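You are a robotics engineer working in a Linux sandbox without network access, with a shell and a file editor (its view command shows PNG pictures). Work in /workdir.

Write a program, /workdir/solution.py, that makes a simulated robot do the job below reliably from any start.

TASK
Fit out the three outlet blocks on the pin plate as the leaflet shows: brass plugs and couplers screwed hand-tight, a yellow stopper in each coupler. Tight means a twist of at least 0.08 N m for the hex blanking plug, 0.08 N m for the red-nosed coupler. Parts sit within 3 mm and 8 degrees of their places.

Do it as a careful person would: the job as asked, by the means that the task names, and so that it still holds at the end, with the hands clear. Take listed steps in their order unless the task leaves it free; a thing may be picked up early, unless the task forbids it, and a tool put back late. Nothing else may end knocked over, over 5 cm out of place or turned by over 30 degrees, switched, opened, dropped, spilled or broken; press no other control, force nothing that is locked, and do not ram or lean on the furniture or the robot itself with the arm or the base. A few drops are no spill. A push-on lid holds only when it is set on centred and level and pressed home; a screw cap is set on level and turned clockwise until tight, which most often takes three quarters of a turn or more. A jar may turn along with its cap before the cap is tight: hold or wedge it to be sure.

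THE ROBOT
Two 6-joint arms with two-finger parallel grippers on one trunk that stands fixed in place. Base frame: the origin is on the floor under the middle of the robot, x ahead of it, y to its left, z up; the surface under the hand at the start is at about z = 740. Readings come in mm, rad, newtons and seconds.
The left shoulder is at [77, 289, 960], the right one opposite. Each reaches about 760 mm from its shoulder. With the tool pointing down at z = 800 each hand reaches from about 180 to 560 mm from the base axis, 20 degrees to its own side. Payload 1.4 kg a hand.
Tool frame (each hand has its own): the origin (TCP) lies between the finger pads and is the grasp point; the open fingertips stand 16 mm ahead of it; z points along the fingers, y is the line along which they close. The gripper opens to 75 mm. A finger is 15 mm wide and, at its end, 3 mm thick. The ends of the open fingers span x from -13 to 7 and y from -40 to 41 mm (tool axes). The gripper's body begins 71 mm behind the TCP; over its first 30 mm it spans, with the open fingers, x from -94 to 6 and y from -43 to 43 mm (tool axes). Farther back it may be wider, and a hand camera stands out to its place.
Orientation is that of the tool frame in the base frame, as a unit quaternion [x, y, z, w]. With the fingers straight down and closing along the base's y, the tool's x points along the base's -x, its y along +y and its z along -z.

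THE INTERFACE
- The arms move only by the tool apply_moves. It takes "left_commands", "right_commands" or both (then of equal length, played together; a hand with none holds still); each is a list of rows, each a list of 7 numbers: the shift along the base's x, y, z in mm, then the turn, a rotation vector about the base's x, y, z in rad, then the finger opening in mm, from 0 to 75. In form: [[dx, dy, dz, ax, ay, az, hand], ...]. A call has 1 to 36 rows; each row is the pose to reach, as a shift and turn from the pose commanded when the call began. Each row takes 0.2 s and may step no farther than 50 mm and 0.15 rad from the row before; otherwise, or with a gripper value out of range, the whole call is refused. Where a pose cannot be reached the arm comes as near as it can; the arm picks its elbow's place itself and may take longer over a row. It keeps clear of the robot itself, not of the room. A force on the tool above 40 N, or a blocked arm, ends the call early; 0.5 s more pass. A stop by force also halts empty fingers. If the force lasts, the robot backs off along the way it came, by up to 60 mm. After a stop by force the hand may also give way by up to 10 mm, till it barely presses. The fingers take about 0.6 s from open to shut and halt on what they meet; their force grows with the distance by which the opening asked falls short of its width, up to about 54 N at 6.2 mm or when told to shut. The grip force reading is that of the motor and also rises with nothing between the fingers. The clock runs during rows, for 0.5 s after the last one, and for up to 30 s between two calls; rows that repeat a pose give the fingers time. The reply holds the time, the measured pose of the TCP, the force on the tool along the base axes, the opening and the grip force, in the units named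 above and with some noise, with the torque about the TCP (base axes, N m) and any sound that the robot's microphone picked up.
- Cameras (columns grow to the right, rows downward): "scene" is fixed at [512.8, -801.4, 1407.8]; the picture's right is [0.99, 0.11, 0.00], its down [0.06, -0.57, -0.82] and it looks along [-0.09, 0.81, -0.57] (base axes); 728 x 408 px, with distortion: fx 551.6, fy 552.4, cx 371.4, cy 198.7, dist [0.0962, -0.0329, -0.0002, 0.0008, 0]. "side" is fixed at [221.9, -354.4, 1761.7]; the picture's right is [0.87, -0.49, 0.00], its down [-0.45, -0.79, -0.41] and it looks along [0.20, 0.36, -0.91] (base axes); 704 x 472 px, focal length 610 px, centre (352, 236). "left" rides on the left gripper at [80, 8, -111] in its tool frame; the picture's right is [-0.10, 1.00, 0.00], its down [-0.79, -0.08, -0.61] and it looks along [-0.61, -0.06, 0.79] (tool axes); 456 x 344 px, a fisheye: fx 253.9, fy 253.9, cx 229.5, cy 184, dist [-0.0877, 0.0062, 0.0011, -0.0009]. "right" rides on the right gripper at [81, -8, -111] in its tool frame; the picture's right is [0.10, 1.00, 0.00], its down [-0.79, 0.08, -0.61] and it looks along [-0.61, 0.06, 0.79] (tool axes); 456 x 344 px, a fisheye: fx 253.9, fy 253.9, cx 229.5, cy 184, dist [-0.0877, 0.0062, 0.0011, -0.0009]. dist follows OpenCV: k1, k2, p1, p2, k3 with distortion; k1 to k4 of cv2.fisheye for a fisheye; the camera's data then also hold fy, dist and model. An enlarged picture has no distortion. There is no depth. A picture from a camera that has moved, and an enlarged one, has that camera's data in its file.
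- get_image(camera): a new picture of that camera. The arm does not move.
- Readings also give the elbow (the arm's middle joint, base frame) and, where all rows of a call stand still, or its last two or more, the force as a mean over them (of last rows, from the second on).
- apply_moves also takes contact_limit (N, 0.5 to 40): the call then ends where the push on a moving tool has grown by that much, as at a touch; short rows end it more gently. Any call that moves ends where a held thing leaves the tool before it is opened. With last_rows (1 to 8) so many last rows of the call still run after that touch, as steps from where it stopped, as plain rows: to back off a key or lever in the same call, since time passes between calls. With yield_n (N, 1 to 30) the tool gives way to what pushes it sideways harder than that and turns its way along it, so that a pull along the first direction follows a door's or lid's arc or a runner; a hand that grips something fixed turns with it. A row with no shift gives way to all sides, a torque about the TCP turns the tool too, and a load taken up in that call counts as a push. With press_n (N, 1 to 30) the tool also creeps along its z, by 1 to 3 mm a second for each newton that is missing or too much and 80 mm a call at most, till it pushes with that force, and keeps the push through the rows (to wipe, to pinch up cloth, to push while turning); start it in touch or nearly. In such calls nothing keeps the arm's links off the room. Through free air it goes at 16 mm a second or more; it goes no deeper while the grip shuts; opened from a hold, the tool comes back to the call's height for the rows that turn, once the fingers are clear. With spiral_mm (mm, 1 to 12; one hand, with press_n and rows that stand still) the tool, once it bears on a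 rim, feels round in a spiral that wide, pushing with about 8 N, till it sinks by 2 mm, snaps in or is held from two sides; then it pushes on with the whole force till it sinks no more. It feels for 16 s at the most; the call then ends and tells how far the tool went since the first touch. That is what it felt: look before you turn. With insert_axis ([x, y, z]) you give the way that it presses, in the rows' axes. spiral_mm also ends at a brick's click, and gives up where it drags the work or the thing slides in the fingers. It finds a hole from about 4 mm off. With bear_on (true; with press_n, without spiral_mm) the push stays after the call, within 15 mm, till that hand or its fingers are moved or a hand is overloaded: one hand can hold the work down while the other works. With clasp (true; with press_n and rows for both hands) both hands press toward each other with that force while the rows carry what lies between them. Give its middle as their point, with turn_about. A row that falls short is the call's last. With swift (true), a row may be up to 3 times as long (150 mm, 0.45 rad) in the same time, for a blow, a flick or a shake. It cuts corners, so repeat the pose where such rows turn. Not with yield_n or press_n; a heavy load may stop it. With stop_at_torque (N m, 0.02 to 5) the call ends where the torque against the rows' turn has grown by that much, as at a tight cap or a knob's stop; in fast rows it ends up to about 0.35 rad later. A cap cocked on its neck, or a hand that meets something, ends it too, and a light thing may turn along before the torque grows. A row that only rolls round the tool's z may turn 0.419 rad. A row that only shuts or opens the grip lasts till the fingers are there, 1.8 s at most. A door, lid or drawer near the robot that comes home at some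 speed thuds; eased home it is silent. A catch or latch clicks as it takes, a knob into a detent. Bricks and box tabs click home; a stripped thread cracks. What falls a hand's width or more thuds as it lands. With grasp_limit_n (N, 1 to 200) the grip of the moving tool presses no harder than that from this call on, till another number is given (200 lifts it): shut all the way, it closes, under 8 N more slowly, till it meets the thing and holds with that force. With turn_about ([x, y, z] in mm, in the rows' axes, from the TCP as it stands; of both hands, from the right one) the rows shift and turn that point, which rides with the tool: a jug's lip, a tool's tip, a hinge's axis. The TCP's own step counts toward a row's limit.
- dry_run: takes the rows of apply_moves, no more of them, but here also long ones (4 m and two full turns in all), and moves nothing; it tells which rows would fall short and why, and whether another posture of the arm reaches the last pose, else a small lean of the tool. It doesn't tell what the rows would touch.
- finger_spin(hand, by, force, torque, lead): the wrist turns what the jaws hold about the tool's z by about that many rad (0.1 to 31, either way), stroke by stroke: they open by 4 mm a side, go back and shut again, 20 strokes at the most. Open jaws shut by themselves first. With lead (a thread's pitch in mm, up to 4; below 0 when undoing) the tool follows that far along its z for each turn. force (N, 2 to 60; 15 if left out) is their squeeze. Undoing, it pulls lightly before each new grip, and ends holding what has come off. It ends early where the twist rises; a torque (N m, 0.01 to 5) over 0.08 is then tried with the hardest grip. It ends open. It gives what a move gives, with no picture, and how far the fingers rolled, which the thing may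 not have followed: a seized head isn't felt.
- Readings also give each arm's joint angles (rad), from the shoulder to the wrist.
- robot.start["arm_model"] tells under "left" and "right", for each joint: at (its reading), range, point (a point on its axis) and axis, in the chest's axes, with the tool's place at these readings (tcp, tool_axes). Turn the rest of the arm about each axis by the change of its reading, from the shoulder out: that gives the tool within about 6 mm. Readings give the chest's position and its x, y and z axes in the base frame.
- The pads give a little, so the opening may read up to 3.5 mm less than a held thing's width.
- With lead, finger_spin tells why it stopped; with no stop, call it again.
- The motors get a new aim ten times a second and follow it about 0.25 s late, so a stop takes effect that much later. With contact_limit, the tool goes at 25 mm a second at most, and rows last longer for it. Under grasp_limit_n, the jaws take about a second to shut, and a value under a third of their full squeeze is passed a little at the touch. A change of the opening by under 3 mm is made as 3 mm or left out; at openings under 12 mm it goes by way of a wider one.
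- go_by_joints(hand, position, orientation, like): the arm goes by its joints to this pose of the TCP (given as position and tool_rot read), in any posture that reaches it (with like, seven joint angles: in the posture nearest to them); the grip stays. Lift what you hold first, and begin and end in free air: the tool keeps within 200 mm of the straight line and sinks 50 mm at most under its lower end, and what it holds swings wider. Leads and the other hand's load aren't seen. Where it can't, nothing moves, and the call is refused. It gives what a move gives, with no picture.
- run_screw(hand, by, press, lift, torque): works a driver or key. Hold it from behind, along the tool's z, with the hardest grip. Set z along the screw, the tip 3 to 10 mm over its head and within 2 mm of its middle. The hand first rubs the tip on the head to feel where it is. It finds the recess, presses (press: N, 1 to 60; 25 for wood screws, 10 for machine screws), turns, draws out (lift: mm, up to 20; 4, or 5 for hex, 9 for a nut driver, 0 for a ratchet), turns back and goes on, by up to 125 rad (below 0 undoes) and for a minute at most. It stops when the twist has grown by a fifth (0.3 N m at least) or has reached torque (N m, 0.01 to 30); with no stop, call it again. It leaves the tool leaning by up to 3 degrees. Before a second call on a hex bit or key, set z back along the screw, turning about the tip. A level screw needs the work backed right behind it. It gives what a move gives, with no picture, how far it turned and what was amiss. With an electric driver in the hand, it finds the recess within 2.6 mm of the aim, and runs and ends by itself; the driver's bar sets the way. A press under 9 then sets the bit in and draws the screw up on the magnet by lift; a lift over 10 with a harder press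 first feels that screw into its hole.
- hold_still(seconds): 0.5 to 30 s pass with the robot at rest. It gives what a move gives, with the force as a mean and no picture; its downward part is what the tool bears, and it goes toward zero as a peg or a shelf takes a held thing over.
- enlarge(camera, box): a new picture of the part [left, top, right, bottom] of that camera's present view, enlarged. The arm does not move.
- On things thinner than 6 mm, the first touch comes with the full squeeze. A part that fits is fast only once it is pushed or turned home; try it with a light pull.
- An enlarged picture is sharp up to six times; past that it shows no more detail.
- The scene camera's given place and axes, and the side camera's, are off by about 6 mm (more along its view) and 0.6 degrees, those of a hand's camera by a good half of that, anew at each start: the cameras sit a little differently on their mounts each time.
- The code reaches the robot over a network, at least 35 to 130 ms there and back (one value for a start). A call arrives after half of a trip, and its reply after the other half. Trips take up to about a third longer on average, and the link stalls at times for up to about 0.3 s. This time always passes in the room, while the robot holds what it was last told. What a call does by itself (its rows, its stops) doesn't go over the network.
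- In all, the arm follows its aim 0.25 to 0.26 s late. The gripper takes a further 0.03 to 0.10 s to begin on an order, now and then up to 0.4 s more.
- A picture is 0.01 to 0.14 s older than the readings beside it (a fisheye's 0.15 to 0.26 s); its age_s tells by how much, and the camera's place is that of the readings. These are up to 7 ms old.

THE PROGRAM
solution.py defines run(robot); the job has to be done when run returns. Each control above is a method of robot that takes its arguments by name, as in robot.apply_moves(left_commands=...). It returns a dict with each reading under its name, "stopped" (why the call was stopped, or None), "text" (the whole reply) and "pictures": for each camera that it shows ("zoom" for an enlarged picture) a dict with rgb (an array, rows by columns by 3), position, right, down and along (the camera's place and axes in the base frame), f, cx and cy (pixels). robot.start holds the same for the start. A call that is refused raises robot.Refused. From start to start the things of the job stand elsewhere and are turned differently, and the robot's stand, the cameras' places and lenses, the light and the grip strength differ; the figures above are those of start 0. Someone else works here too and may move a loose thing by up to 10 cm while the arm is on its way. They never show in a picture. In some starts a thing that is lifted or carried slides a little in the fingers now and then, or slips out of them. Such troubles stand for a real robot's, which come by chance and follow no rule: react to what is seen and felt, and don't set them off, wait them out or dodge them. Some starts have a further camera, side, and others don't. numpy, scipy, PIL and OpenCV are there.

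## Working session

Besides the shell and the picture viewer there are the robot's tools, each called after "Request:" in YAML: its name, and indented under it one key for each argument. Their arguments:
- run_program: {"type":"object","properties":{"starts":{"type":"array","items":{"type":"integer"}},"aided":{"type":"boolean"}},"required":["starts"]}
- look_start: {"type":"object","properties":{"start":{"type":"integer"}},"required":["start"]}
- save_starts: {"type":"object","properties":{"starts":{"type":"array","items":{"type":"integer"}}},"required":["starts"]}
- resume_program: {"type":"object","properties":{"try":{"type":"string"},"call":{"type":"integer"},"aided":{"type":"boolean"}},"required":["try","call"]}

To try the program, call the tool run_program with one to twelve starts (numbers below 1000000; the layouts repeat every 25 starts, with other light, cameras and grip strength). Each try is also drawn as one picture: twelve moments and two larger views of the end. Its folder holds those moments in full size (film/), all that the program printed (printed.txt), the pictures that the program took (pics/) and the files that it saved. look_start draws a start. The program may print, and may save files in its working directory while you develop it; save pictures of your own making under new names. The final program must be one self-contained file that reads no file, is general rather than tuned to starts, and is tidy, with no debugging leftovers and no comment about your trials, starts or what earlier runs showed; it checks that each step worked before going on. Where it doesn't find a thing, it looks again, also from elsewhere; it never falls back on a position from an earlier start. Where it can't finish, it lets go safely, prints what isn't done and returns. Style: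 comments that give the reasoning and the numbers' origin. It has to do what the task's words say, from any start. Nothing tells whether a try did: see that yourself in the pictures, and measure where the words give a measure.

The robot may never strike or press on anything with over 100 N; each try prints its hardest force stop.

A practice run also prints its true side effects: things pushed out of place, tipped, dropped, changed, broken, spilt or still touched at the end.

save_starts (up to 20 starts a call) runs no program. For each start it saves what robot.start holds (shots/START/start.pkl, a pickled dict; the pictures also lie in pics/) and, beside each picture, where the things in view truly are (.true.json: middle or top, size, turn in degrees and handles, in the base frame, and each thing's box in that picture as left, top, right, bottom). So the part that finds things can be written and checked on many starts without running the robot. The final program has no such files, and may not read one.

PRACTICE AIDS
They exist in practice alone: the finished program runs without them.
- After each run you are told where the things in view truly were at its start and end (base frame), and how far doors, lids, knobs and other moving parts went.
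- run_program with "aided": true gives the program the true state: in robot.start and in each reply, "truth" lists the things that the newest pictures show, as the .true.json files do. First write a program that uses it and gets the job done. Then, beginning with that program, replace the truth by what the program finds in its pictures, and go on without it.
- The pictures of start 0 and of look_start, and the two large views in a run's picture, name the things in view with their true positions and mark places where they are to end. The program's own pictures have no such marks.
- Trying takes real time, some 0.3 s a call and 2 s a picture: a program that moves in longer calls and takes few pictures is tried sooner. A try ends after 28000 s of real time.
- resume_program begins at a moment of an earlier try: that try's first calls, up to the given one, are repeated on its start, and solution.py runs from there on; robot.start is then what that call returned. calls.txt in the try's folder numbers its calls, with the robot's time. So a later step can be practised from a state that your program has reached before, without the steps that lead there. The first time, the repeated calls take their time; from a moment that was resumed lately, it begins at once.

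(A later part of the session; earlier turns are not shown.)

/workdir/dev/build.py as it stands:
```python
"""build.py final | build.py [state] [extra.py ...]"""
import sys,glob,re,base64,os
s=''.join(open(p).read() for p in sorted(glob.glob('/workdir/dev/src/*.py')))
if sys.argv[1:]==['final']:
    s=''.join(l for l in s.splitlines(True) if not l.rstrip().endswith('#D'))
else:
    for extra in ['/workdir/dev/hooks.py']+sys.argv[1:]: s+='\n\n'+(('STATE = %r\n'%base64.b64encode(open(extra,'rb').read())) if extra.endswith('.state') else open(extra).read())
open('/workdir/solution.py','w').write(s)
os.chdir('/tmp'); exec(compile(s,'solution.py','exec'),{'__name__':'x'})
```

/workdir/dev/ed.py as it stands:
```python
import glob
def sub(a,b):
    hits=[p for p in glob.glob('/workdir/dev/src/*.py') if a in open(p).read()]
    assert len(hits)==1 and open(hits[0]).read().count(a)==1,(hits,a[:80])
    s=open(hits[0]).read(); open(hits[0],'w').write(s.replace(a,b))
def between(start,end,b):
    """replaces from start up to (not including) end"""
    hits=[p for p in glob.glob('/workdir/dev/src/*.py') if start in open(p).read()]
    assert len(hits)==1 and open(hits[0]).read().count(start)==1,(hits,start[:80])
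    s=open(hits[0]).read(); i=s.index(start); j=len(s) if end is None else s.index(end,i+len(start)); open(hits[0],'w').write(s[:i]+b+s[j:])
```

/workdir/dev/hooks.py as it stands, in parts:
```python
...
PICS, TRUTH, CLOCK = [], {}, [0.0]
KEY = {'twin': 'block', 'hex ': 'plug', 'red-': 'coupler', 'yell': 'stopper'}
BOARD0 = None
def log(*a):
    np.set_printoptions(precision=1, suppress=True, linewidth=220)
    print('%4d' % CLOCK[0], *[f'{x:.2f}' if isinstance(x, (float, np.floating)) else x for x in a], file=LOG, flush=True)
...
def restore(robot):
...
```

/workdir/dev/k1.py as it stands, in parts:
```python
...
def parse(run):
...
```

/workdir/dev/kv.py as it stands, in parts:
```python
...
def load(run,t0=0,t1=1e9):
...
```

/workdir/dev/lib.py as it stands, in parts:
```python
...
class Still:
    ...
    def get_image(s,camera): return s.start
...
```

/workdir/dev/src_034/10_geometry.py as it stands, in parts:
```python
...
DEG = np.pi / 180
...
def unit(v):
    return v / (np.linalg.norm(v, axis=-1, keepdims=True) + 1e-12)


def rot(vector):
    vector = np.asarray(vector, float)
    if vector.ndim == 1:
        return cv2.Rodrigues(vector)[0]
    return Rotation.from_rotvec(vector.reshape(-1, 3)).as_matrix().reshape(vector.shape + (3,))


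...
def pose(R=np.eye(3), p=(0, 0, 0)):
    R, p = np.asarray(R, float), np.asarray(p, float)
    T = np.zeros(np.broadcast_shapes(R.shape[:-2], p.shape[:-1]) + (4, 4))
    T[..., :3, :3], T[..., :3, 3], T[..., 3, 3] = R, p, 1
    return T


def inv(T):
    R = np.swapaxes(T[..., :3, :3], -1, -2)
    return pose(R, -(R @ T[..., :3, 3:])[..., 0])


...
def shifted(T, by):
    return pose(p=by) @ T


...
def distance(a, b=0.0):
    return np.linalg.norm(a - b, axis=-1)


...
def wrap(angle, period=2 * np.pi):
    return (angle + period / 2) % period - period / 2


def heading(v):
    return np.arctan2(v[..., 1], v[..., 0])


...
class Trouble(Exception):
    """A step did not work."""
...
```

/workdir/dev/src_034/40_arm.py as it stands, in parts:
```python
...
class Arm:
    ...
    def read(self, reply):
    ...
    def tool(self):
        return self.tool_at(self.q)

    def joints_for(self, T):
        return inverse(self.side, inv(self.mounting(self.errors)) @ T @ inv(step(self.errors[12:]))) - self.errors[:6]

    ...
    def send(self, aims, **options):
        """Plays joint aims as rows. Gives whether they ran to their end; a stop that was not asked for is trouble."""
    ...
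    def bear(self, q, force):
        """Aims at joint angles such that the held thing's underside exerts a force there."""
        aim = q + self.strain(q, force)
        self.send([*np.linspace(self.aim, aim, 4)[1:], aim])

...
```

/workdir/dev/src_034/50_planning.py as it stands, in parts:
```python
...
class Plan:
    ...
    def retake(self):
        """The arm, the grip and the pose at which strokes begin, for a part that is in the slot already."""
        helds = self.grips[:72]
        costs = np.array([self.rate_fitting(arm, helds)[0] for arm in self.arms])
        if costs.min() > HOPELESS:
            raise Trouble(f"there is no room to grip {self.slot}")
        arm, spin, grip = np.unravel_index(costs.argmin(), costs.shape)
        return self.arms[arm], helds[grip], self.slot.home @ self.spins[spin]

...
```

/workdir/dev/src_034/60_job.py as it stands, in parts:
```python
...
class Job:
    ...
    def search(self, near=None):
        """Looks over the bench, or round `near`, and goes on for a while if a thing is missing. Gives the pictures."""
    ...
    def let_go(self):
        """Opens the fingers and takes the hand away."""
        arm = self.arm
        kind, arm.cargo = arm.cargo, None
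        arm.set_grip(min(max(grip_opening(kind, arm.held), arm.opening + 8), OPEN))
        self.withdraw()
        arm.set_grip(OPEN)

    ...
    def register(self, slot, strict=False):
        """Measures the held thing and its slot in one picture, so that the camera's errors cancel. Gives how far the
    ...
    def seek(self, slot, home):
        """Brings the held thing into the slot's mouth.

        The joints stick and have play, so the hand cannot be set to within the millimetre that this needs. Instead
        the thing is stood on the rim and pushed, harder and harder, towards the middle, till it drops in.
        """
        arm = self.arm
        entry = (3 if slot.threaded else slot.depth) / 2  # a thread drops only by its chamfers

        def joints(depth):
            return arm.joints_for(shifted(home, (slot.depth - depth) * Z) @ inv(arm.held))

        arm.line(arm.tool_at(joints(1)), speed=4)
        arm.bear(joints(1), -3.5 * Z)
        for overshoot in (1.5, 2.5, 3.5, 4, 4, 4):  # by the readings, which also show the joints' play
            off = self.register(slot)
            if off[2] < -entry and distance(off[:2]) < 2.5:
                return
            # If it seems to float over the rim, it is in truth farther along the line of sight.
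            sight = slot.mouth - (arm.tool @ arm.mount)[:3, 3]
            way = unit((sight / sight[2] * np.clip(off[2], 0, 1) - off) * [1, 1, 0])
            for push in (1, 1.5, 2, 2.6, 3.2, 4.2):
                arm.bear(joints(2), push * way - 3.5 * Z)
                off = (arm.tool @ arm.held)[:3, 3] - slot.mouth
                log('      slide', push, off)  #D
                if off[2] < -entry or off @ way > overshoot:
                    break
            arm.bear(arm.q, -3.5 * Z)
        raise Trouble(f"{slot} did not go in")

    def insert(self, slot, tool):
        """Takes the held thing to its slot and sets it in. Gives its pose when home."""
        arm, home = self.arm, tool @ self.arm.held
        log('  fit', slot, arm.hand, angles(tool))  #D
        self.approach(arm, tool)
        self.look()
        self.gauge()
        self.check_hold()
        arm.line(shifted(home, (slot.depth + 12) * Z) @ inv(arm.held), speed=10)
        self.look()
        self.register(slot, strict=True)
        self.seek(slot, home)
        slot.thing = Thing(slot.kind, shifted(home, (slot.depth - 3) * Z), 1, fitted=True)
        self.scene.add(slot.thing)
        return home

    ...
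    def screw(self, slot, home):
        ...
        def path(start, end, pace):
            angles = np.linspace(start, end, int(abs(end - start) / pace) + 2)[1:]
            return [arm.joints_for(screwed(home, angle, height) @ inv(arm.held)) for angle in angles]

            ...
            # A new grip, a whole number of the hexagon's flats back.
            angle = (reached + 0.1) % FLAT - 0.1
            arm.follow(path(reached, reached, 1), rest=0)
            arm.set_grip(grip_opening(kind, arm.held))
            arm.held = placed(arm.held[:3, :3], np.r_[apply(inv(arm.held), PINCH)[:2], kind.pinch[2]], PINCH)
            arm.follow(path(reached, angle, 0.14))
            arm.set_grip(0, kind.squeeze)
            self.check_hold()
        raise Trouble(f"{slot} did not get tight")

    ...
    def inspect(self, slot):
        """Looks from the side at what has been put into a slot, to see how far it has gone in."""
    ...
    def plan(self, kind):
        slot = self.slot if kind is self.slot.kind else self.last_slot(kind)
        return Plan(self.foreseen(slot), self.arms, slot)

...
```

```bash
cd /workdir && f(){ awk -v a=$2 -v b=$3 '$1+0>=a && $1+0<=b' runs/$1/log.txt | grep -v -e swept -e travel -e release | sed -e 's/  */ /g' -e 's/\[ /[/g' -e 's/ \]/]/g' | cut -c1-230; echo; }; f 034_start84 664 692; f 034_start87 634 657; f 034_start89 621 646; f 034_start82 1712 1741
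```

```text
 665 locate right True 306 0.90 surprise 4.96 moved [-3.2 0.6 -4.3]
 665 again [np.float64(0.41), np.float64(0.41)] plug at [165.9 -182.5 752.5] tilt 0 dir 6 | true plug off [-0.1 -1.5 1.5] yaw -174 tilt 0 moved [-0.5 -1.7 0.5]
 665 take cost 0.78 yaw 21 lean 25 cant -0 pinch [0. -0. 17.8] axis [-0.4 0. -0.9]
 668 locate right True 212 0.87 surprise 2.24 moved [-0.1 -0.3 -0.5]
 668 again [np.float64(0.44)] plug at [166.3 -182.6 751.9] tilt 1 dir 6 | true plug off [0.3 -1.6 0.9] yaw -174 tilt 0 moved [0.4 -0.1 -0.6]
 671 at grasp [4. -0.1 5.2]
 673 shut [-0.1 -0.5 2.2] w 18.30
 676 gauge [0.1, 0.25, 0.15] shift [-1. -0. -1.4] turn [0.4 -0.9 0.2] pinch [-0. 1.3 18.1] w 18.00 plug at [165.1 -182.8 819.8] tilt 1 dir 111 | true plug off [0.1 -1.8 4.8] yaw 170 tilt 0
 676 fit the plug of the right outlet right yaw 105 lean 24 cant 0
 683 locate right True 639 0.92 surprise 3.87 moved [0.9 -0.3 -2.6]
 683 gauge [0.31, 0.26, 0.15] shift [-0. -0. -0.] turn [-0. 0. 0.] pinch [0. 1.3 18.] w 18.00 plug at [28.7 -88.3 860.7] tilt 1 dir -165 | true plug off [0.7 -1.3 2.7] yaw -107 tilt 1
 686 locate right True 564 0.87 surprise 1.70 moved [0.2 -0.2 0.2]
 686 gauge [0.28, 0.24, 0.15] shift [-0.1 0. -0.] turn [-0. 0. 0.] pinch [-0. 1.3 18.] w 18.00 plug at [31.4 -84.8 816.9] tilt 1 dir -165 | true plug off [0.4 -1.8 1.9] yaw -107 tilt 1
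 686 locate right True 177 0.95 surprise 1.41 moved [0.4 -0.3 0.7]
 686 register [2. -0.2 17.1] tilt [-0.4 0.1] yaw -165.69
 691 gauge [0.28, 0.11, 0.12] shift [0.1 0. 0.] turn [0. 0. 0.] pinch [-0. 1.3 18.] w 18.00 plug at [32.1 -85.2 802.4] tilt 1 dir -165 | true plug off [2.1 -3.2 2.4] yaw -106 tilt 1
 691 locate right True 137 0.92 surprise 0.53 moved [-0.7 0.8 0.2]
 691 register [1.7 0.6 2.1] tilt [-0.7 -0.2] yaw -165.11
 692 slide 1 [0.3 -4.1 -0.8]

 635 locate right True 405 0.82 surprise 6.10 moved [-3.6 2. -6.]
 635 again [np.float64(0.42), np.float64(0.43)] plug at [160.5 -194.8 752.1] tilt 5 dir 14 | true plug off [0.5 0.2 0.1] yaw -106 tilt 5 moved [-0.6 -0. 0.3]
 635 take cost 1.71 yaw 59 lean 10 cant 0 pinch [-0. 0. 18.] axis [-0.2 0. -1.]
 638 locate right True 402 0.68 surprise 4.18 moved [-0. -1.3 -0.9]
 638 again [np.float64(0.42)] plug at [160.1 -194.2 751.3] tilt 5 dir 15 | true plug off [0.1 0.8 -0.7] yaw -106 tilt 5 moved [-0.3 0.6 -0.9]
 641 at grasp [-0.4 -0.2 3.2]
 643 shut [-1.6 -1.1 0.3] w 18.50
 646 gauge [-0.03, 0.26, 0.03] shift [-1. -0. -3.6] turn [-0.3 0.4 -0.] pinch [0.1 2. 14.2] w 18.50 plug at [158.5 -194.2 824.] tilt 2 dir 150 | true plug off [0.5 -1.2 4.] yaw -89 tilt 3
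 646 fit the plug of the right outlet right yaw 105 lean 10 cant -0
 650 locate right True 617 0.90 surprise 3.61 moved [-1.1 -0.5 -2.8]
 650 gauge [0.39, 0.35, 0.25] shift [-0. -0. -0.] turn [-0. 0. -0.] pinch [0.1 2. 14.2] w 18.50 plug at [29.3 -86.3 859.5] tilt 0 dir -165 | true plug off [1.3 -2.3 3.5] yaw -44 tilt 2
 653 locate right True 474 0.84 surprise 0.89 moved [0.3 -0.2 0.]
 653 gauge [0.35, 0.3, 0.22] shift [-0. 0.1 -0.] turn [-0. 0.1 -0.] pinch [0. 2. 14.2] w 18.50 plug at [30.9 -84.6 813.7] tilt 0 dir -165 | true plug off [0.9 -1.6 3.7] yaw -44 tilt 2
 653 locate right True 161 0.93 surprise 1.57 moved [-0. -0.5 0.8]
 653 register [1.2 -0.3 13.9] tilt [-0.3 0.5] yaw -165.77
 657 gauge [0.37, 0.33, 0.29] shift [0. -0.1 0.] turn [-0. 0.1 -0.] pinch [0.1 2. 14.2] w 18.50 plug at [30.7 -84.9 803.8] tilt 0 dir -165 | true plug off [1.7 -3.9 3.8] yaw -43 tilt 1
 657 locate right True 143 0.92 surprise 0.57 moved [-0.1 0.7 0.6]
 657 register [0.9 0.6 3.9] tilt [-0.3 0.4] yaw -165.21

 622 locate right True 298 0.80 surprise 2.55 moved [0.2 -1.2 -1.]
 622 again [np.float64(0.37), np.float64(0.37)] plug at [162.6 -148.7 751.5] tilt 0 dir 8 | true plug off [0.6 0.3 0.5] yaw -112 tilt 0 moved [0.6 0.3 -0.1]
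 622 take cost 2.93 yaw 23 lean 35 cant 0 pinch [0. -0. 17.5] axis [-0.6 0. -0.8]
 625 locate right True 258 0.76 surprise 1.97 moved [0.4 -0.9 -0.2]
 625 again [np.float64(0.29)] plug at [162.3 -149.3 751.6] tilt 0 dir 8 | true plug off [0.3 -0.3 0.6] yaw -112 tilt 0 moved [-0.3 -0.6 0.1]
 628 at grasp [2. -0.4 2.2]
 630 shut [0.4 -1.1 0.6] w 18.00
 633 gauge [0.33, 0.28, 0.1] shift [-0.9 0.1 -0.5] turn [0. -0.1 0.] pinch [-0.1 0.5 17.3] w 18.00 plug at [159.6 -147.2 816.8] tilt 0 dir 113 | true plug off [-1.4 -0.2 2.8] yaw -127 tilt 1
 633 fit the plug of the right outlet right yaw 90 lean 35 cant 0
 639 locate right True 509 0.86 surprise 2.19 moved [0.7 -1. -0.]
 639 gauge [0.34, 0.29, 0.2] shift [0. -0. 0.] turn [-0. -0. 0.] pinch [-0.1 0.5 17.3] w 18.00 plug at [27.1 -89.1 858.2] tilt 1 dir -180 | true plug off [0.1 -2.1 2.2] yaw -61 tilt 1
 642 locate right True 409 0.86 surprise 1.97 moved [0.5 -0.5 0.4]
 642 gauge [0.31, 0.26, 0.19] shift [-0. 0.1 -0.] turn [0. -0. 0.] pinch [-0.2 0.5 17.3] w 18.00 plug at [28.4 -86.4 811.3] tilt 0 dir 180 | true plug off [0.4 -2.4 2.3] yaw -61 tilt 1
 642 locate right True 169 0.89 surprise 0.66 moved [0.3 0. -0.1]
 642 register [-1.1 -1.5 10.7] tilt [-0.2 0.6] yaw 179.70
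 646 gauge [0.27, 0.21, 0.09] shift [-0.1 -0.1 -0.] turn [0. -0.1 0.] pinch [-0.1 0.5 17.2] w 18.00 plug at [29.4 -84.1 801.4] tilt 0 dir -180 | true plug off [0.4 -3.1 1.4] yaw -61 tilt 0
 646 locate right True 140 0.92 surprise 0.69 moved [-0.3 0.1 0.8]
 646 register [-0.6 1. 1.7] tilt [-0.3 -0.] yaw 179.80

1713 locate right True 164 0.98 surprise 0.63 moved [-0. 0.2 0.2]
1713 again [np.float64(0.57)] stopper at [-85.2 -284.7 762.5] tilt 0 dir 1 | true stopper off [-0.2 0.3 1.5] yaw -90 tilt 0 moved [-0.1 0.3 0.3]
1716 at grasp [-0.1 1.5 -0.3]
1718 shut [-1. 0.9 -1.5] w 17.00
1721 gauge [0.4, 0.34, 0.23] shift [-0.2 0. -0.2] turn [-0. -0. 0.] pinch [-0. 0.6 14.4] w 17.00 stopper at [-86.2 -285.6 832.3] tilt 0 dir 10 | true stopper off [-0.2 0.4 1.3] yaw -94 tilt 2
1721 fit the stopper of the middle outlet right yaw 75 lean 20 cant -0
1733 locate right True 320 0.90 surprise 1.13 moved [0.6 -0.2 -0.4]
1733 gauge [0.4, 0.34, 0.26] shift [0.6 -0. 0.4] turn [-0. 0. 0.] pinch [-0. 0.1 15.] w 16.60 stopper at [69.1 -2.2 902.6] tilt 0 dir 165 | true stopper off [-0.9 -1.2 2.6] yaw 61 tilt 1
1736 locate right True 253 0.86 surprise 0.94 moved [-0.3 0.1 -0.3]
1736 gauge [0.37, 0.3, 0.25] shift [0. -0. 0.] turn [-0. 0. 0.] pinch [-0. 0.1 15.] w 16.60 stopper at [70.7 0.1 855.2] tilt 0 dir 165 | true stopper off [-0.3 -0.9 2.2] yaw 61 tilt 1
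1736 locate right True 204 0.74 surprise 1.91 moved [0.5 -2.9 0.7]
1736 register [1.2 -2.6 14.2] tilt [-0.2 -0.6] yaw 164.61
1740 gauge [0.4, 0.34, 0.26] shift [-0. 0. -0.] turn [-0. 0. 0.] pinch [-0. 0.2 15.] w 16.60 stopper at [71.8 0.4 843.7] tilt 0 dir 165 | true stopper off [-0.2 -3.6 2.7] yaw 61 tilt 1
1740 locate right True 168 0.68 surprise 1.26 moved [-0.3 -0.8 1.1]
1740 register [1.7 -0.3 3.2] tilt [-0.5 -0.5] yaw 164.63
```

```bash
cd /workdir && cat > dev/k2.py <<'EOF'
import sys,glob,numpy as np
sys.path.insert(0,'/workdir/dev'); from k1 import parse
np.set_printoptions(precision=1,suppress=True,linewidth=200)
rows=[]
for run in sorted(glob.glob('/workdir/runs/03[04]_*')):
    for f in parse(run):
        R=f['regs']
        for a,b in zip(R[1:],R[2:]):
            if b[2] and b[2][-1][0]>3 and b[1] is not None:
                rows.append((round(b[0][2]-b[1][2],1),round(np.linalg.norm((b[0]-a[0])[:2]),1),b[2][-1][0],f['kind'],f['run'],f['t'],b[0]))
for r in sorted(rows,key=lambda r:(r[2],r[1])): print(*r)
EOF
python3 dev/k2.py | awk '$2<2.5'
```

```text
-3.4 0.7 3.2 plug 66 498.0 [ 0.1 -0.8 -2.2]
-2.9 1.0 3.2 coupler 78 1122.0 [ 0.1 -0.4 -1.4]
-3.3 1.9 3.2 coupler 77 1380.0 [ 0.3  0.1 -2.4]
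-3.0 0.0 4.2 coupler 78 1173.0 [ 0.2 -0.8 -1.3]
-3.5 0.0 4.2 plug 84 727.0 [ 0.9 -3.1 -1.3]
-3.5 0.0 4.2 plug 87 646.0 [ 0.9 -3.4  0.4]
-3.2 0.0 4.2 plug 87 716.0 [ 1.1 -3.3  0.5]
-3.6 0.1 4.2 coupler 78 1173.0 [ 0.2 -0.7 -1.4]
-3.7 0.1 4.2 plug 84 676.0 [ 0.9 -2.9 -1.4]
-3.5 0.1 4.2 plug 84 727.0 [ 0.9 -3.1 -1.2]
-3.7 0.1 4.2 plug 84 727.0 [ 0.8 -3.1 -1.3]
-3.3 0.2 4.2 plug 87 716.0 [ 0.9 -3.4  0.6]
-3.2 0.3 4.2 coupler 78 1173.0 [ 0.2 -0.8 -1.2]
-3.2 0.3 4.2 plug 87 646.0 [ 0.9 -3.4  0.4]
-3.3 0.5 4.2 plug 84 727.0 [ 1.  -3.1 -1.2]
-3.6 0.7 4.2 plug 87 716.0 [ 1.1 -3.3  0.5]
-2.9 0.8 4.2 coupler 78 1173.0 [ 0.  -1.  -1.1]
-0.1 2.1 4.2 plug 89 633.0 [ 0.7 -0.8  1.9]
```

```bash
cd /workdir && cat > /tmp/e.py <<'EOF'
exec(open('/workdir/dev/ed.py').read())
between('''        for overshoot in (1.5, 2.5, 3.5, 4, 4, 4):''','''    def insert(self''','''        push, last = 0, slot.mouth
        for overshoot in (1.5, 2.5, 3.5, 4, 4, 4, 4):  # by the readings, which also show the joints' play
            off = self.register(slot)
            # It does touch. So if it seems to float over the rim, it is in truth farther along the line of sight.
            sight = slot.mouth - (arm.tool @ arm.mount)[:3, 3]
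            farther = -sight / sight[2] * np.clip(off[2], 0, 5)
            arm.held, off = shifted(arm.held, farther @ arm.tool[:3, :3]), off + farther
            if off[2] < -entry or push > 4 and distance(off, last) < 1:  # it has dropped, or the hole holds it fast
                if distance(off[:2]) < 5:
                    return
                break
            way, last = unit(-off * [1, 1, 0]), off
            for push in (1, 1.5, 2, 2.6, 3.2, 4.2):
                arm.bear(joints(2), push * way - 3.5 * Z)
                off = (arm.tool @ arm.held)[:3, 3] - slot.mouth
                log('      slide', push, off)  #D
                if off[2] < -entry or off @ way > overshoot:
                    break
            arm.bear(arm.q, -3.5 * Z)
        raise Trouble("it did not go in")

''')
sub('''raise Trouble(f"{slot} did not get tight")''','''raise Trouble("it did not get tight")''')
sub('''raise Trouble(f"there is no room to grip {self.slot}")''','''raise Trouble("there is no room to grip it")''')
EOF
python3 /tmp/e.py && grep -h stroke runs/034_start75/log.txt | head -40 | sed -e 's/  */ /g' -e 's/\[ /[/g' -e 's/ \]/]/g' | cut -c1-170
```

```text
 258 stroke 0 True [0. 120.] height 4.06 [-1. 0.8 4.2] w 17.90 T [-0.9 -1.6 -0.1] lag [-0.2 1.2 0. -0.1 -0.1 -0.5]
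 273 stroke 1 True [0. 120.] height 3.61 [-1.1 -0. 3.4] w 17.90 T [-0.7 -1.5 0.2] lag [-0.2 1.2 0.1 0.2 0.3 -0.3]
 286 stroke 2 True [0. 120.] height 3.17 [-0.7 -0.8 4.1] w 17.90 T [-0.8 -0.9 0.] lag [-0.2 1.2 0.4 -0.1 0.5 -0.]
 300 stroke 3 True [0. 120.] height 2.73 [-0.6 -0.6 3.2] w 17.90 T [-0.9 0.1 0.2] lag [-0.2 1.2 0.2 0.2 0.3 -0.5]
 314 stroke 4 True [0. 120.] height 2.28 [-0.3 -0.2 2.9] w 17.90 T [-0.3 -1.9 0.5] lag [-0.2 1. 0.8 -0.4 0.3 -0.1]
 327 stroke 5 True [0. 120.] height 1.84 [-0.8 -1.3 2.1] w 18.20 T [-0.9 -0.8 0.2] lag [-0.4 1.1 0.4 0. 0.3 -0.2]
 341 stroke 6 True [0. 120.] height 1.40 [-0.7 -1. 2.] w 17.90 T [0.3 -0.2 0.] lag [-0.3 1.3 0.1 0.4 0.4 -0.6]
 359 stroke 7 True [0. 120.] height 0.95 [-0.9 -0.2 1.4] w 17.90 T [0.6 -0.1 0.3] lag [-0.2 1.2 0.3 0.1 0.3 -0.6]
 376 stroke 8 False [0. 119.4] height 0.51 [-1. -1.1 2.1] w 17.90 T [0.5 -1.4 0.] lag [0. 0. 0. 0. 0. 0.]
 386 stroke 9 False [-0.6 3.4] height 0.50 [2.2 1.9 0.4] w 18.60 T [-0.5 -0.6 -0.4] lag [0. 0. 0. 0. 0. 0.]
 443 stroke 0 True [0. 120.] height 4.06 [2.8 -1.2 4.8] w 18.20 T [-0.4 0.3 0.] lag [0.2 1.2 0.6 1.5 -0.5 0.5]
 456 stroke 1 True [0. 120.] height 3.61 [3.5 -1.3 4.2] w 18.20 T [-1.1 0. 0.1] lag [0.2 1.4 0.1 1.4 -1.1 0.7]
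 470 stroke 2 True [0. 120.] height 3.17 [4. -1.3 5.3] w 17.90 T [-1. 0.6 0.4] lag [0.2 1.4 0.5 1. -1.2 0.7]
 484 stroke 3 True [0. 120.] height 2.73 [4.2 -1.6 4.1] w 17.90 T [-0.1 0.4 0.3] lag [0.3 1.6 0.1 1.4 -1. 0.6]
 497 stroke 4 True [0. 120.] height 2.28 [3.8 -1.5 3.9] w 17.90 T [-1.3 -0.8 0.1] lag [0.3 1.8 -0.4 1.9 -0.8 1.1]
 511 stroke 5 True [0. 120.] height 1.84 [3.9 -1.6 2.8] w 17.90 T [-0.6 1. 0.5] lag [0.2 1.5 0.2 1.3 -1.1 0.7]
 525 stroke 6 True [0. 120.] height 1.40 [4.2 -1.5 1.] w 18.20 T [-0.8 0.6 0.3] lag [0.3 1.5 -0.3 1.9 -0.9 0.9]
 542 stroke 7 True [0. 120.] height 0.95 [3. -1.2 2.3] w 17.90 T [-1.2 -0.6 0.4] lag [0.2 1.5 0.2 1.2 -1. 0.8]
 559 stroke 8 True [0. 120.] height 0.51 [4.2 -0.5 1.] w 18.20 T [-1.2 0. 1.4] lag [0.3 1.6 -0.2 2.1 -0.7 1.9]
 569 stroke 9 False [0. 3.] height 0.50 [3.4 2.6 1.4] w 18.20 T [0.8 0.2 0.2] lag [0. 0. 0. 0. 0. 0.]
 576 stroke 10 False [3. 3.5] height 0.50 [3.3 1.5 0.3] w 18.60 T [0.1 0.8 0.1] lag [0. 0. 0. 0. 0. 0.]
 623 stroke 0 True [0. 120.] height 4.06 [1.6 -0.3 4.3] w 18.20 T [-0.2 -0.9 0.9] lag [0.1 1.2 0.5 0.7 -0.4 0.2]
 637 stroke 1 True [0. 120.] height 3.61 [3.7 -2.1 6.7] w 17.90 T [-0.9 0.5 0.5] lag [0.2 1.8 -0.1 1. -1.1 0.6]
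 651 stroke 2 True [0. 120.] height 3.17 [4.1 -2.4 5.] w 17.90 T [0. 0.1 0.4] lag [0.2 1.4 0.3 0.7 -1.1 0.3]
 665 stroke 3 True [0. 120.] height 2.73 [3. -1.9 6.] w 17.90 T [0.4 0.8 0.1] lag [0.1 1.5 0.5 0.3 -1. 0.3]
 679 stroke 4 True [0. 120.] height 2.28 [4. -2.5 6.3] w 17.90 T [-1.1 0.9 0.5] lag [0.3 1.8 0.1 0.8 -0.9 0.8]
 692 stroke 5 True [0. 120.] height 1.84 [3.8 -2.6 4.6] w 17.90 T [-0.9 0.1 0.6] lag [0.2 1.5 0.4 0.5 -1. 0.4]
 706 stroke 6 True [0. 120.] height 1.40 [4.3 -2.9 4.6] w 17.90 T [-0.1 -0.2 0.4] lag [0.4 1.5 0.5 0.4 -0.9 0.6]
 722 stroke 7 True [0. 120.] height 0.95 [3.9 -2.7 3.] w 17.90 T [0.1 -0.3 0.3] lag [0.3 1.5 0.3 0.6 -0.9 0.5]
 740 stroke 8 True [0. 120.] height 0.51 [4.7 -2.3 2.3] w 18.20 T [-1. 0.7 1.7] lag [0.3 1.5 0.1 1.3 -0.9 1.6]
 750 stroke 9 False [0. 2.5] height 0.50 [1.9 3.1 3.4] w 18.20 T [0.5 0.5 -0.3] lag [0. 0. 0. 0. 0. 0.]
 757 stroke 10 False [2.5 3.1] height 0.50 [2.4 0.7 -0.1] w 18.60 T [0.1 0.1 0.4] lag [0. 0. 0. 0. 0. 0.]
 862 stroke 0 True [0. 120.] height 4.06 [0.4 -1.1 4.6] w 18.60 T [-0.6 2.7 0.3] lag [-0.1 1.6 -0.3 1.5 0. -1.1]
 876 stroke 1 True [0. 120.] height 3.61 [0.4 0.8 6.4] w 18.20 T [-1. -1.4 0.5] lag [-0.1 1.7 0.2 1.1 -0.1 -0.5]
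 890 stroke 2 True [0. 120.] height 3.17 [1.2 0.7 5.6] w 18.60 T [-0.2 -0.6 0.2] lag [-0. 1.7 -0. 1.5 0. -0.5]
 903 stroke 3 True [0. 120.] height 2.73 [1.2 0.2 5.1] w 18.60 T [0.7 0.1 0.5] lag [-0.1 1.7 -0.1 1.6 0.1 -0.3]
 917 stroke 4 True [0. 120.] height 2.28 [1.4 -0.1 5.7] w 18.20 T [-0.4 -1.4 0.7] lag [-0.2 1.7 0.3 1.2 -0. -0.4]
 931 stroke 5 True [0. 120.] height 1.84 [1.1 -0.2 4.7] w 18.60 T [-0.5 -2. 0.3] lag [-0.1 1.6 0.3 1.1 0.1 -0.5]
 944 stroke 6 True [0. 120.] height 1.40 [0.9 -0.2 3.6] w 18.20 T [0.2 -0.2 0.3] lag [-0.1 1.6 0. 1.5 0.2 -0.8]
 960 stroke 7 True [0. 120.] height 0.95 [1.4 -0.8 4.4] w 18.20 T [-1.3 -1.3 0.2] lag [-0.2 1.7 0.3 1.2 0.1 -0.6]
```

```bash
cd /workdir && cat > dev/k3.py <<'EOF'
import sys,re,glob,numpy as np
for run in sorted(glob.glob('/workdir/runs/%s_*'%sys.argv[1])):
    out=[]
    for l in open(run+'/log.txt'):
        m=re.search(r'stroke (\d+) (\w+) \[(.*?)\]',l)
        if m:
            a,b=map(float,m[3].split())
            if m[1]=='0': out.append([0,0,0])
            out[-1][0]+=b-a; out[-1][1]+=m[2]=='False'; out[-1][2]=b-a
    print(run.split('start')[1],' '.join('%d(%d,%d)'%tuple(o) for o in out))
EOF
python3 dev/k3.py 034; grep -h '!!' runs/034_*/log.txt | sed -e 's/^ *[0-9]* *//' -e 's/[0-9.]\+/N/g' | sort | uniq -c | sort -rn | cut -c1-260
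```

```text
75 1083(2,4) 1083(2,0) 1083(2,0) 1078(2,1) 1079(2,0) 1092(2,2)
76 1086(2,1) 1084(2,1) 1086(2,0) 1080(2,3) 1097(2,2) 1091(2,1)
77 1146(3,0) 1085(2,1) 1084(2,0) 1086(2,2) 1086(2,1) 1088(2,1)
78 1083(2,0) 1082(2,0) 1097(2,0) 1084(2,7) 1100(2,2) 1088(2,1)
79 1082(2,0) 1083(2,1) 1083(2,1) 1079(2,2) 1084(2,2) 1089(2,1)
82 1084(2,1) 1084(2,1) 1084(2,0) 1086(2,1) 1084(2,2) 1078(2,0)
83 1083(2,0) 1082(2,0) 1083(2,0) 1077(2,1) 1088(2,0) 1086(2,2)
84 1086(2,1) 1083(2,0) 1085(2,1) 1084(2,2) 1077(2,6) 1090(2,1)
86 1084(2,1) 1083(2,0) 1144(3,0) 1100(2,2) 1099(2,3) 1079(2,0)
87 1084(2,0) 1084(2,1) 1083(2,0) 1084(2,2) 1088(2,2) 1080(2,1)
88 1084(2,2) 1087(2,0) 1083(2,0) 1086(2,3) 1083(2,3) 1083(2,4)
89 1085(2,2) 1084(2,0) 1083(2,0) 1082(2,2) 1079(2,2) 1080(2,3)
     75 !! stopped in row N (right hand): the torque grew by the amount asked; the commanded pose is now the measured one []
     71 !! stopped in row N (left hand): the torque grew by the amount asked; the commanded pose is now the measured one []
      2 !! stopped in row N (left hand): the held thing left the tool; the commanded pose is now the measured one []
      1 !! stopped in row N (right hand): the held thing left the tool; the commanded pose is now the measured one []
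```

```bash
cd /workdir && grep checkpoint runs/034_start75/log.txt | head -9 && cat > dev/s7.py <<'EOF'
def resume(robot):
    job = restore(robot)
    for i in (6, 5):
        slot = job.slot = job.slots[i]
        job.inspect(slot)
        home = job.retake(job.plan(slot.kind)); A = job.arm
        T0 = A.tool @ A.held; a0 = heading(T0[:3, 0])
        for d in list(np.arange(0.5, 8, 0.5)) + [9, 10, 12, 14, 16] + list(np.arange(14, 3, -2)) + list(np.arange(3, -6, -0.5)):
            q = A.joints_for(T0 @ pose(rot(d * DEG * Z)) @ inv(A.held))
            A.send([q, q, q, q])
            log('undo', slot.kind.name, float(d), 'at', np.degrees(wrap(heading((A.tool @ A.held)[:3, 0]) - a0)), 'Tz', A.reply[A.hand + '_ft_torque'][2], 'w', A.opening)
        job.let_go()
    log('END')
EOF
python3 dev/build.py runs/034_start75/slot7.state dev/s7.py
```

```text
  91 checkpoint slot0 after call 83
 148 checkpoint slot1 after call 124
 184 checkpoint slot2 after call 155
 226 checkpoint slot3 after call 190
 394 checkpoint slot4 after call 261
 584 checkpoint slot5 after call 342
 765 checkpoint slot6 after call 418
 995 checkpoint slot7 after call 515
1272 checkpoint slot8 after call 639
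```

Request:
resume_program:
  try: "034_start75"
  call: 515
  aided: true

```text
start 75: the program ran to its end; ended at 1175 s after 115 calls; force stops 0; side effects: none; picture: runs/035_start75/film.png
truly, at the start (base frame, mm): twin-port outlet block middle [468.0, 235.0, 765.0], turned 0.0 degrees; yellow dust stopper middle [225.0, -190.0, 749.0], turned -95.0 degrees; twin-port outlet block middle [468.0, 322.0, 765.0], turned 0.0 degrees; yellow dust stopper middle [310.0, -195.0, 761.0], turned -90.0 degrees; twin-port outlet block middle [267.0, 216.0, 765.0], turned 33.0 degrees; yellow dust stopper middle [310.0, -250.0, 761.0], turned -90.0 degrees; hex blanking plug middle [544.0, -7.0, 763.0], turned 80.0 degrees; red-nosed coupler middle [551.0, -169.0, 760.0], turned 86.0 degrees; hex blanking plug middle [532.0, -111.0, 763.0], turned 153.0 degrees; red-nosed coupler middle [480.0, -195.0, 777.0], turned -90.0 degrees; hex blanking plug middle [395.0, -250.0, 763.0], turned -90.0 degrees; red-nosed coupler middle [527.0, -251.0, 762.0], turned -11.0 degrees; outlet parts board middle [395.0, 35.0, 749.0], turned -90.0 degrees; pin plate middle [437.0, 35.0, 762.0], turned -90.0 degrees; outlet block leaflet middle [730.0, 12.0, 873.0], turned -83.0 degrees
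truly, at the end (base frame, mm): twin-port outlet block middle [433.0, -50.0, 776.0], turned -2.0 degrees; yellow dust stopper middle [225.0, -190.0, 749.0], turned -95.0 degrees; twin-port outlet block middle [433.0, 35.0, 776.0], turned -1.0 degrees; yellow dust stopper middle [310.0, -195.0, 761.0], turned -90.0 degrees; twin-port outlet block middle [434.0, 120.0, 776.0], turned -2.0 degrees; yellow dust stopper middle [310.0, -250.0, 761.0], turned -90.0 degrees; hex blanking plug middle [426.0, 120.0, 792.0], turned 102.0 degrees; red-nosed coupler middle [556.0, -169.0, 758.0], turned 84.0 degrees; hex blanking plug middle [425.0, -50.0, 792.0], turned -122.0 degrees; red-nosed coupler middle [466.0, 119.0, 807.0], turned 70.0 degrees; hex blanking plug middle [425.0, 35.0, 792.0], turned 14.0 degrees; red-nosed coupler middle [527.0, -251.0, 762.0], turned -12.0 degrees; pin plate middle [437.0, 35.0, 762.0], turned -90.0 degrees; outlet parts board middle [395.0, 35.0, 749.0], turned -90.0 degrees; outlet block leaflet middle [730.0, 12.0, 873.0], turned -83.0 degrees
```

```bash
cd /workdir && grep undo runs/035_start75/log.txt | awk '{printf "%s %s:%s/%s  ", substr($3,1,1), $4, $6, $8} NR%8==0{print ""}'
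```

```text
c 0.50:0.13/-0.09  c 1.00:0.13/-0.14  c 1.50:0.13/-0.18  c 2.00:0.59/-0.19  c 2.50:1.14/-0.17  c 3.00:1.82/-0.17  c 3.50:1.93/-0.14  c 4.00:2.73/-0.16  
c 4.50:2.86/-0.16  c 5.00:3.55/-0.15  c 5.50:3.96/-0.15  c 6.00:4.79/-0.15  c 6.50:5.20/-0.15  c 7.00:5.67/-0.17  c 7.50:6.45/-0.13  c 9.00:7.88/-0.15  
c 10.00:8.90/-0.13  c 12.00:11.06/-0.11  c 14.00:13.31/-0.11  c 16.00:15.10/-0.12  c 14.00:14.20/-0.02  c 12.00:12.81/0.06  c 10.00:11.14/0.07  c 8.00:8.85/0.09  
c 6.00:6.93/0.06  c 4.00:4.93/0.09  c 3.00:4.24/0.14  c 2.50:4.13/0.14  c 2.00:3.13/0.09  c 1.50:2.63/0.14  c 1.00:2.55/0.11  c 0.50:1.86/0.12  
c 0.00:1.27/0.14  c -0.50:1.14/0.10  c -1.00:0.44/0.13  c -1.50:-0.06/0.17  c -2.00:-0.61/0.15  c -2.50:-1.36/0.16  c -3.00:-1.72/0.12  c -3.50:-2.30/0.14  
c -4.00:-2.41/0.15  c -4.50:-3.02/0.15  c -5.00:-3.46/0.18  c -5.50:-4.33/0.14  p 0.50:0.06/-0.05  p 1.00:0.49/-0.03  p 1.50:0.82/-0.04  p 2.00:1.06/-0.07  
p 2.50:1.47/-0.08  p 3.00:1.80/-0.11  p 3.50:2.47/-0.13  p 4.00:2.71/-0.10  p 4.50:3.05/-0.11  p 5.00:3.62/-0.15  p 5.50:4.04/-0.13  p 6.00:4.53/-0.16  
p 6.50:5.11/-0.14  p 7.00:5.92/-0.09  p 7.50:6.17/-0.13  p 9.00:7.50/-0.11  p 10.00:8.49/-0.10  p 12.00:10.72/-0.09  p 14.00:12.78/-0.11  p 16.00:15.01/-0.10  
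p 14.00:14.27/0.03  p 12.00:12.53/0.04  p 10.00:10.96/0.10  p 8.00:9.14/0.14  p 6.00:7.27/0.09  p 4.00:5.37/0.18  p 3.00:4.23/0.11  p 2.50:4.07/0.15  
p 2.00:3.41/0.13  p 1.50:2.83/0.12  p 1.00:2.17/0.13  p 0.50:1.85/0.13  p 0.00:1.20/0.11  p -0.50:0.86/0.11  p -1.00:0.12/0.14  p -1.50:-0.12/0.14  
p -2.00:-0.62/0.20  p -2.50:-0.86/0.24  p -3.00:-0.86/0.25  p -3.50:-1.10/0.28  p -4.00:-1.68/0.31  p -4.50:-1.99/0.33  p -5.00:-2.15/0.35  p -5.50:-2.50/0.41  
```

```bash
cd /workdir && python3 - <<'EOF'
import pickle,glob
f=open(sorted(glob.glob('runs/035_start75/kept*.pkl'))[-1],'rb')
d=None
while True:
    try: d=pickle.load(f)
    except EOFError: break
for t in d['truth']:
    if t['name'][:3] in('hex','red'): print(t)
EOF
ls runs/035_start75; ls runs | head -60; grep -l finger_spin runs/*/calls.txt; ls dev
```

```text
{'name': 'hex blanking plug', 'centre': [426.0, 120.0, 792.0], 'size': [19.0, 22.0, 22.0], 'yaw': 103.0, 'tilt': 0, 'foot_top_z': [781.0, 803.0]}
{'name': 'red-nosed coupler', 'centre': [555.0, -169.0, 758.0], 'size': [20.0, 20.0, 50.0], 'yaw': 84.0, 'tilt': 113, 'foot_top_z': [740.0, 777.0]}
{'name': 'hex blanking plug', 'centre': [425.0, -49.0, 792.0], 'size': [19.0, 22.0, 22.0], 'yaw': -121.0, 'tilt': 0, 'foot_top_z': [781.0, 803.0]}
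{'name': 'red-nosed coupler', 'centre': [466.0, 119.0, 807.0], 'size': [20.0, 20.0, 50.0], 'yaw': 70.0, 'tilt': 0, 'foot_top_z': [781.0, 832.0]}
{'name': 'hex blanking plug', 'centre': [425.0, 35.0, 792.0], 'size': [19.0, 22.0, 22.0], 'yaw': 14.0, 'tilt': 0, 'foot_top_z': [781.0, 803.0]}
{'name': 'red-nosed coupler', 'centre': [527.0, -251.0, 762.0], 'size': [20.0, 20.0, 50.0], 'yaw': -12.0, 'tilt': 91, 'foot_top_z': [752.0, 772.0]}
calls.txt
film
film.png
kept03.pkl
kept04.pkl
log.txt
pics
printed.txt
solution.py
002_start1
004_start0
005_start0
006_start0
006_start8
007_start0
008_start0
009_start0
010_start0
011_start0
012_start0
013_start0
014_start0
015_start0
016_start0
017_start0
018_start0
019_start0
020_start0
021_start0
022_start25
022_start27
022_start30
022_start32
022_start35
022_start38
022_start41
022_start42
022_start43
022_start47
023_start0
024_start25
024_start35
024_start41
025_start25
025_start30
025_start35
026_start25
026_start30
026_start35
027_start25
027_start27
027_start30
028_start25
028_start26
028_start27
028_start28
028_start30
028_start32
028_start33
028_start38
029_start33
030_start55
030_start56
030_start60
030_start66
030_start67
030_start68
030_start69
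030_start74
runs/005_start0/calls.txt
a1.py
a10.py
a2.py
a3.py
a4.py
a5.py
a6.py
a7.py
a8.py
a9.py
all.py
b1.py
b2.py
b3.py
b4.py
b5.py
b6.py
b7.py
b8.py
b9.py
ba.py
build.py
c1.py
c2.py
d1.py
d2.py
d3.py
d4.py
e1.py
e10.py
e11.py
e12.py
e13.py
e2.py
e3.py
e4.py
e5.py
e6.py
e7.py
e8.py
e9.py
ed.py
f1.py
final_030.py
final_034.py
g0.py
g1.py
g2.py
g3.py
g4.py
g5.py
g6.py
g7.py
hooks.py
k.py
k1.py
k2.py
k3.py
k4.py
k5.py
k6.py
kin0.py
kv.py
lathe.py
lg.sh
lib.py
m0.py
mont.py
p1.py
p2.py
p3.py
p4.py
q1.py
s1.py
s2.py
s3.py
s4.py
s5.py
s6.py
s7.py
sk.py
src
src_026
src_028
src_032
src_033
src_034
src_old
t1.py
t2.py
tab.py
v0.py
xhelp.py
zv.py
```

```bash
cd /workdir && cat > dev/s7.py <<'EOF'
def resume(robot):
    job = restore(robot)
    for i in (6, 5):
        slot = job.slot = job.slots[i]
        job.inspect(slot)
        home = job.retake(job.plan(slot.kind)); A = job.arm
        T0 = A.tool @ A.held; a0 = heading(T0[:3, 0])
        def go(d):
            q = A.joints_for(T0 @ pose(rot(d * DEG * Z)) @ inv(A.held))
            A.send([q, q, q, q]); Tz = A.reply[A.hand + '_ft_torque'][2]
            robot.get_image(camera='scene')
            def near(key, p): return min((t for t in TRUTH['now'] if KEY.get(t['name'][:4]) == key), key=lambda t: distance(np.array(t['centre']) - BOARD0, p))
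            a, b = near(slot.kind.name, slot.mouth), near('block', slot.mouth)
            log('undo', slot.kind.name, float(d), 'at', np.degrees(wrap(heading((A.tool @ A.held)[:3, 0]) - a0)), 'Tz', Tz, a['yaw'], b['yaw'], 'w', A.opening)
            return Tz
        d = 0
        for rep in range(2):
            while go(d) < 0.5 and d > -30: d -= 1.5 if d < 6 else 4
            if rep == 0:
                while d < 24: d += 1.5 if d < 12 else 4; go(d)
        for k in range(4): d += 1; go(d)
        job.let_go()
    log('END')
EOF
python3 dev/build.py runs/034_start75/slot7.state dev/s7.py
```

```text
(no output)
```

Request:
resume_program:
  try: "034_start75"
  call: 515
  aided: true

```text
start 75: the program ran to its end; ended at 1261 s after 303 calls; force stops 0; side effects: none; picture: runs/036_start75/film.png
truly, at the start (base frame, mm): twin-port outlet block middle [468.0, 235.0, 765.0], turned 0.0 degrees; yellow dust stopper middle [225.0, -190.0, 749.0], turned -95.0 degrees; twin-port outlet block middle [468.0, 322.0, 765.0], turned 0.0 degrees; yellow dust stopper middle [310.0, -195.0, 761.0], turned -90.0 degrees; twin-port outlet block middle [267.0, 216.0, 765.0], turned 33.0 degrees; yellow dust stopper middle [310.0, -250.0, 761.0], turned -90.0 degrees; hex blanking plug middle [544.0, -7.0, 763.0], turned 80.0 degrees; red-nosed coupler middle [551.0, -169.0, 760.0], turned 86.0 degrees; hex blanking plug middle [532.0, -111.0, 763.0], turned 153.0 degrees; red-nosed coupler middle [480.0, -195.0, 777.0], turned -90.0 degrees; hex blanking plug middle [395.0, -250.0, 763.0], turned -90.0 degrees; red-nosed coupler middle [527.0, -251.0, 762.0], turned -11.0 degrees; outlet parts board middle [395.0, 35.0, 749.0], turned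 -90.0 degrees; pin plate middle [437.0, 35.0, 762.0], turned -90.0 degrees; outlet block leaflet middle [730.0, 12.0, 873.0], turned -83.0 degrees
truly, at the end (base frame, mm): twin-port outlet block middle [432.0, -50.0, 776.0], turned -2.0 degrees; yellow dust stopper middle [225.0, -190.0, 749.0], turned -95.0 degrees; twin-port outlet block middle [433.0, 35.0, 776.0], turned -2.0 degrees; yellow dust stopper middle [310.0, -195.0, 761.0], turned -90.0 degrees; twin-port outlet block middle [434.0, 120.0, 776.0], turned -2.0 degrees; yellow dust stopper middle [310.0, -250.0, 761.0], turned -90.0 degrees; hex blanking plug middle [426.0, 121.0, 792.0], turned 102.0 degrees; red-nosed coupler middle [556.0, -169.0, 758.0], turned 84.0 degrees; hex blanking plug middle [424.0, -49.0, 792.0], turned -122.0 degrees; red-nosed coupler middle [466.0, 119.0, 807.0], turned 69.0 degrees; hex blanking plug middle [425.0, 36.0, 792.0], turned 13.0 degrees; red-nosed coupler middle [527.0, -251.0, 762.0], turned -12.0 degrees; pin plate middle [437.0, 35.0, 762.0], turned -90.0 degrees; outlet parts board middle [395.0, 35.0, 749.0], turned -90.0 degrees; outlet block leaflet middle [730.0, 12.0, 873.0], turned -83.0 degrees
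```

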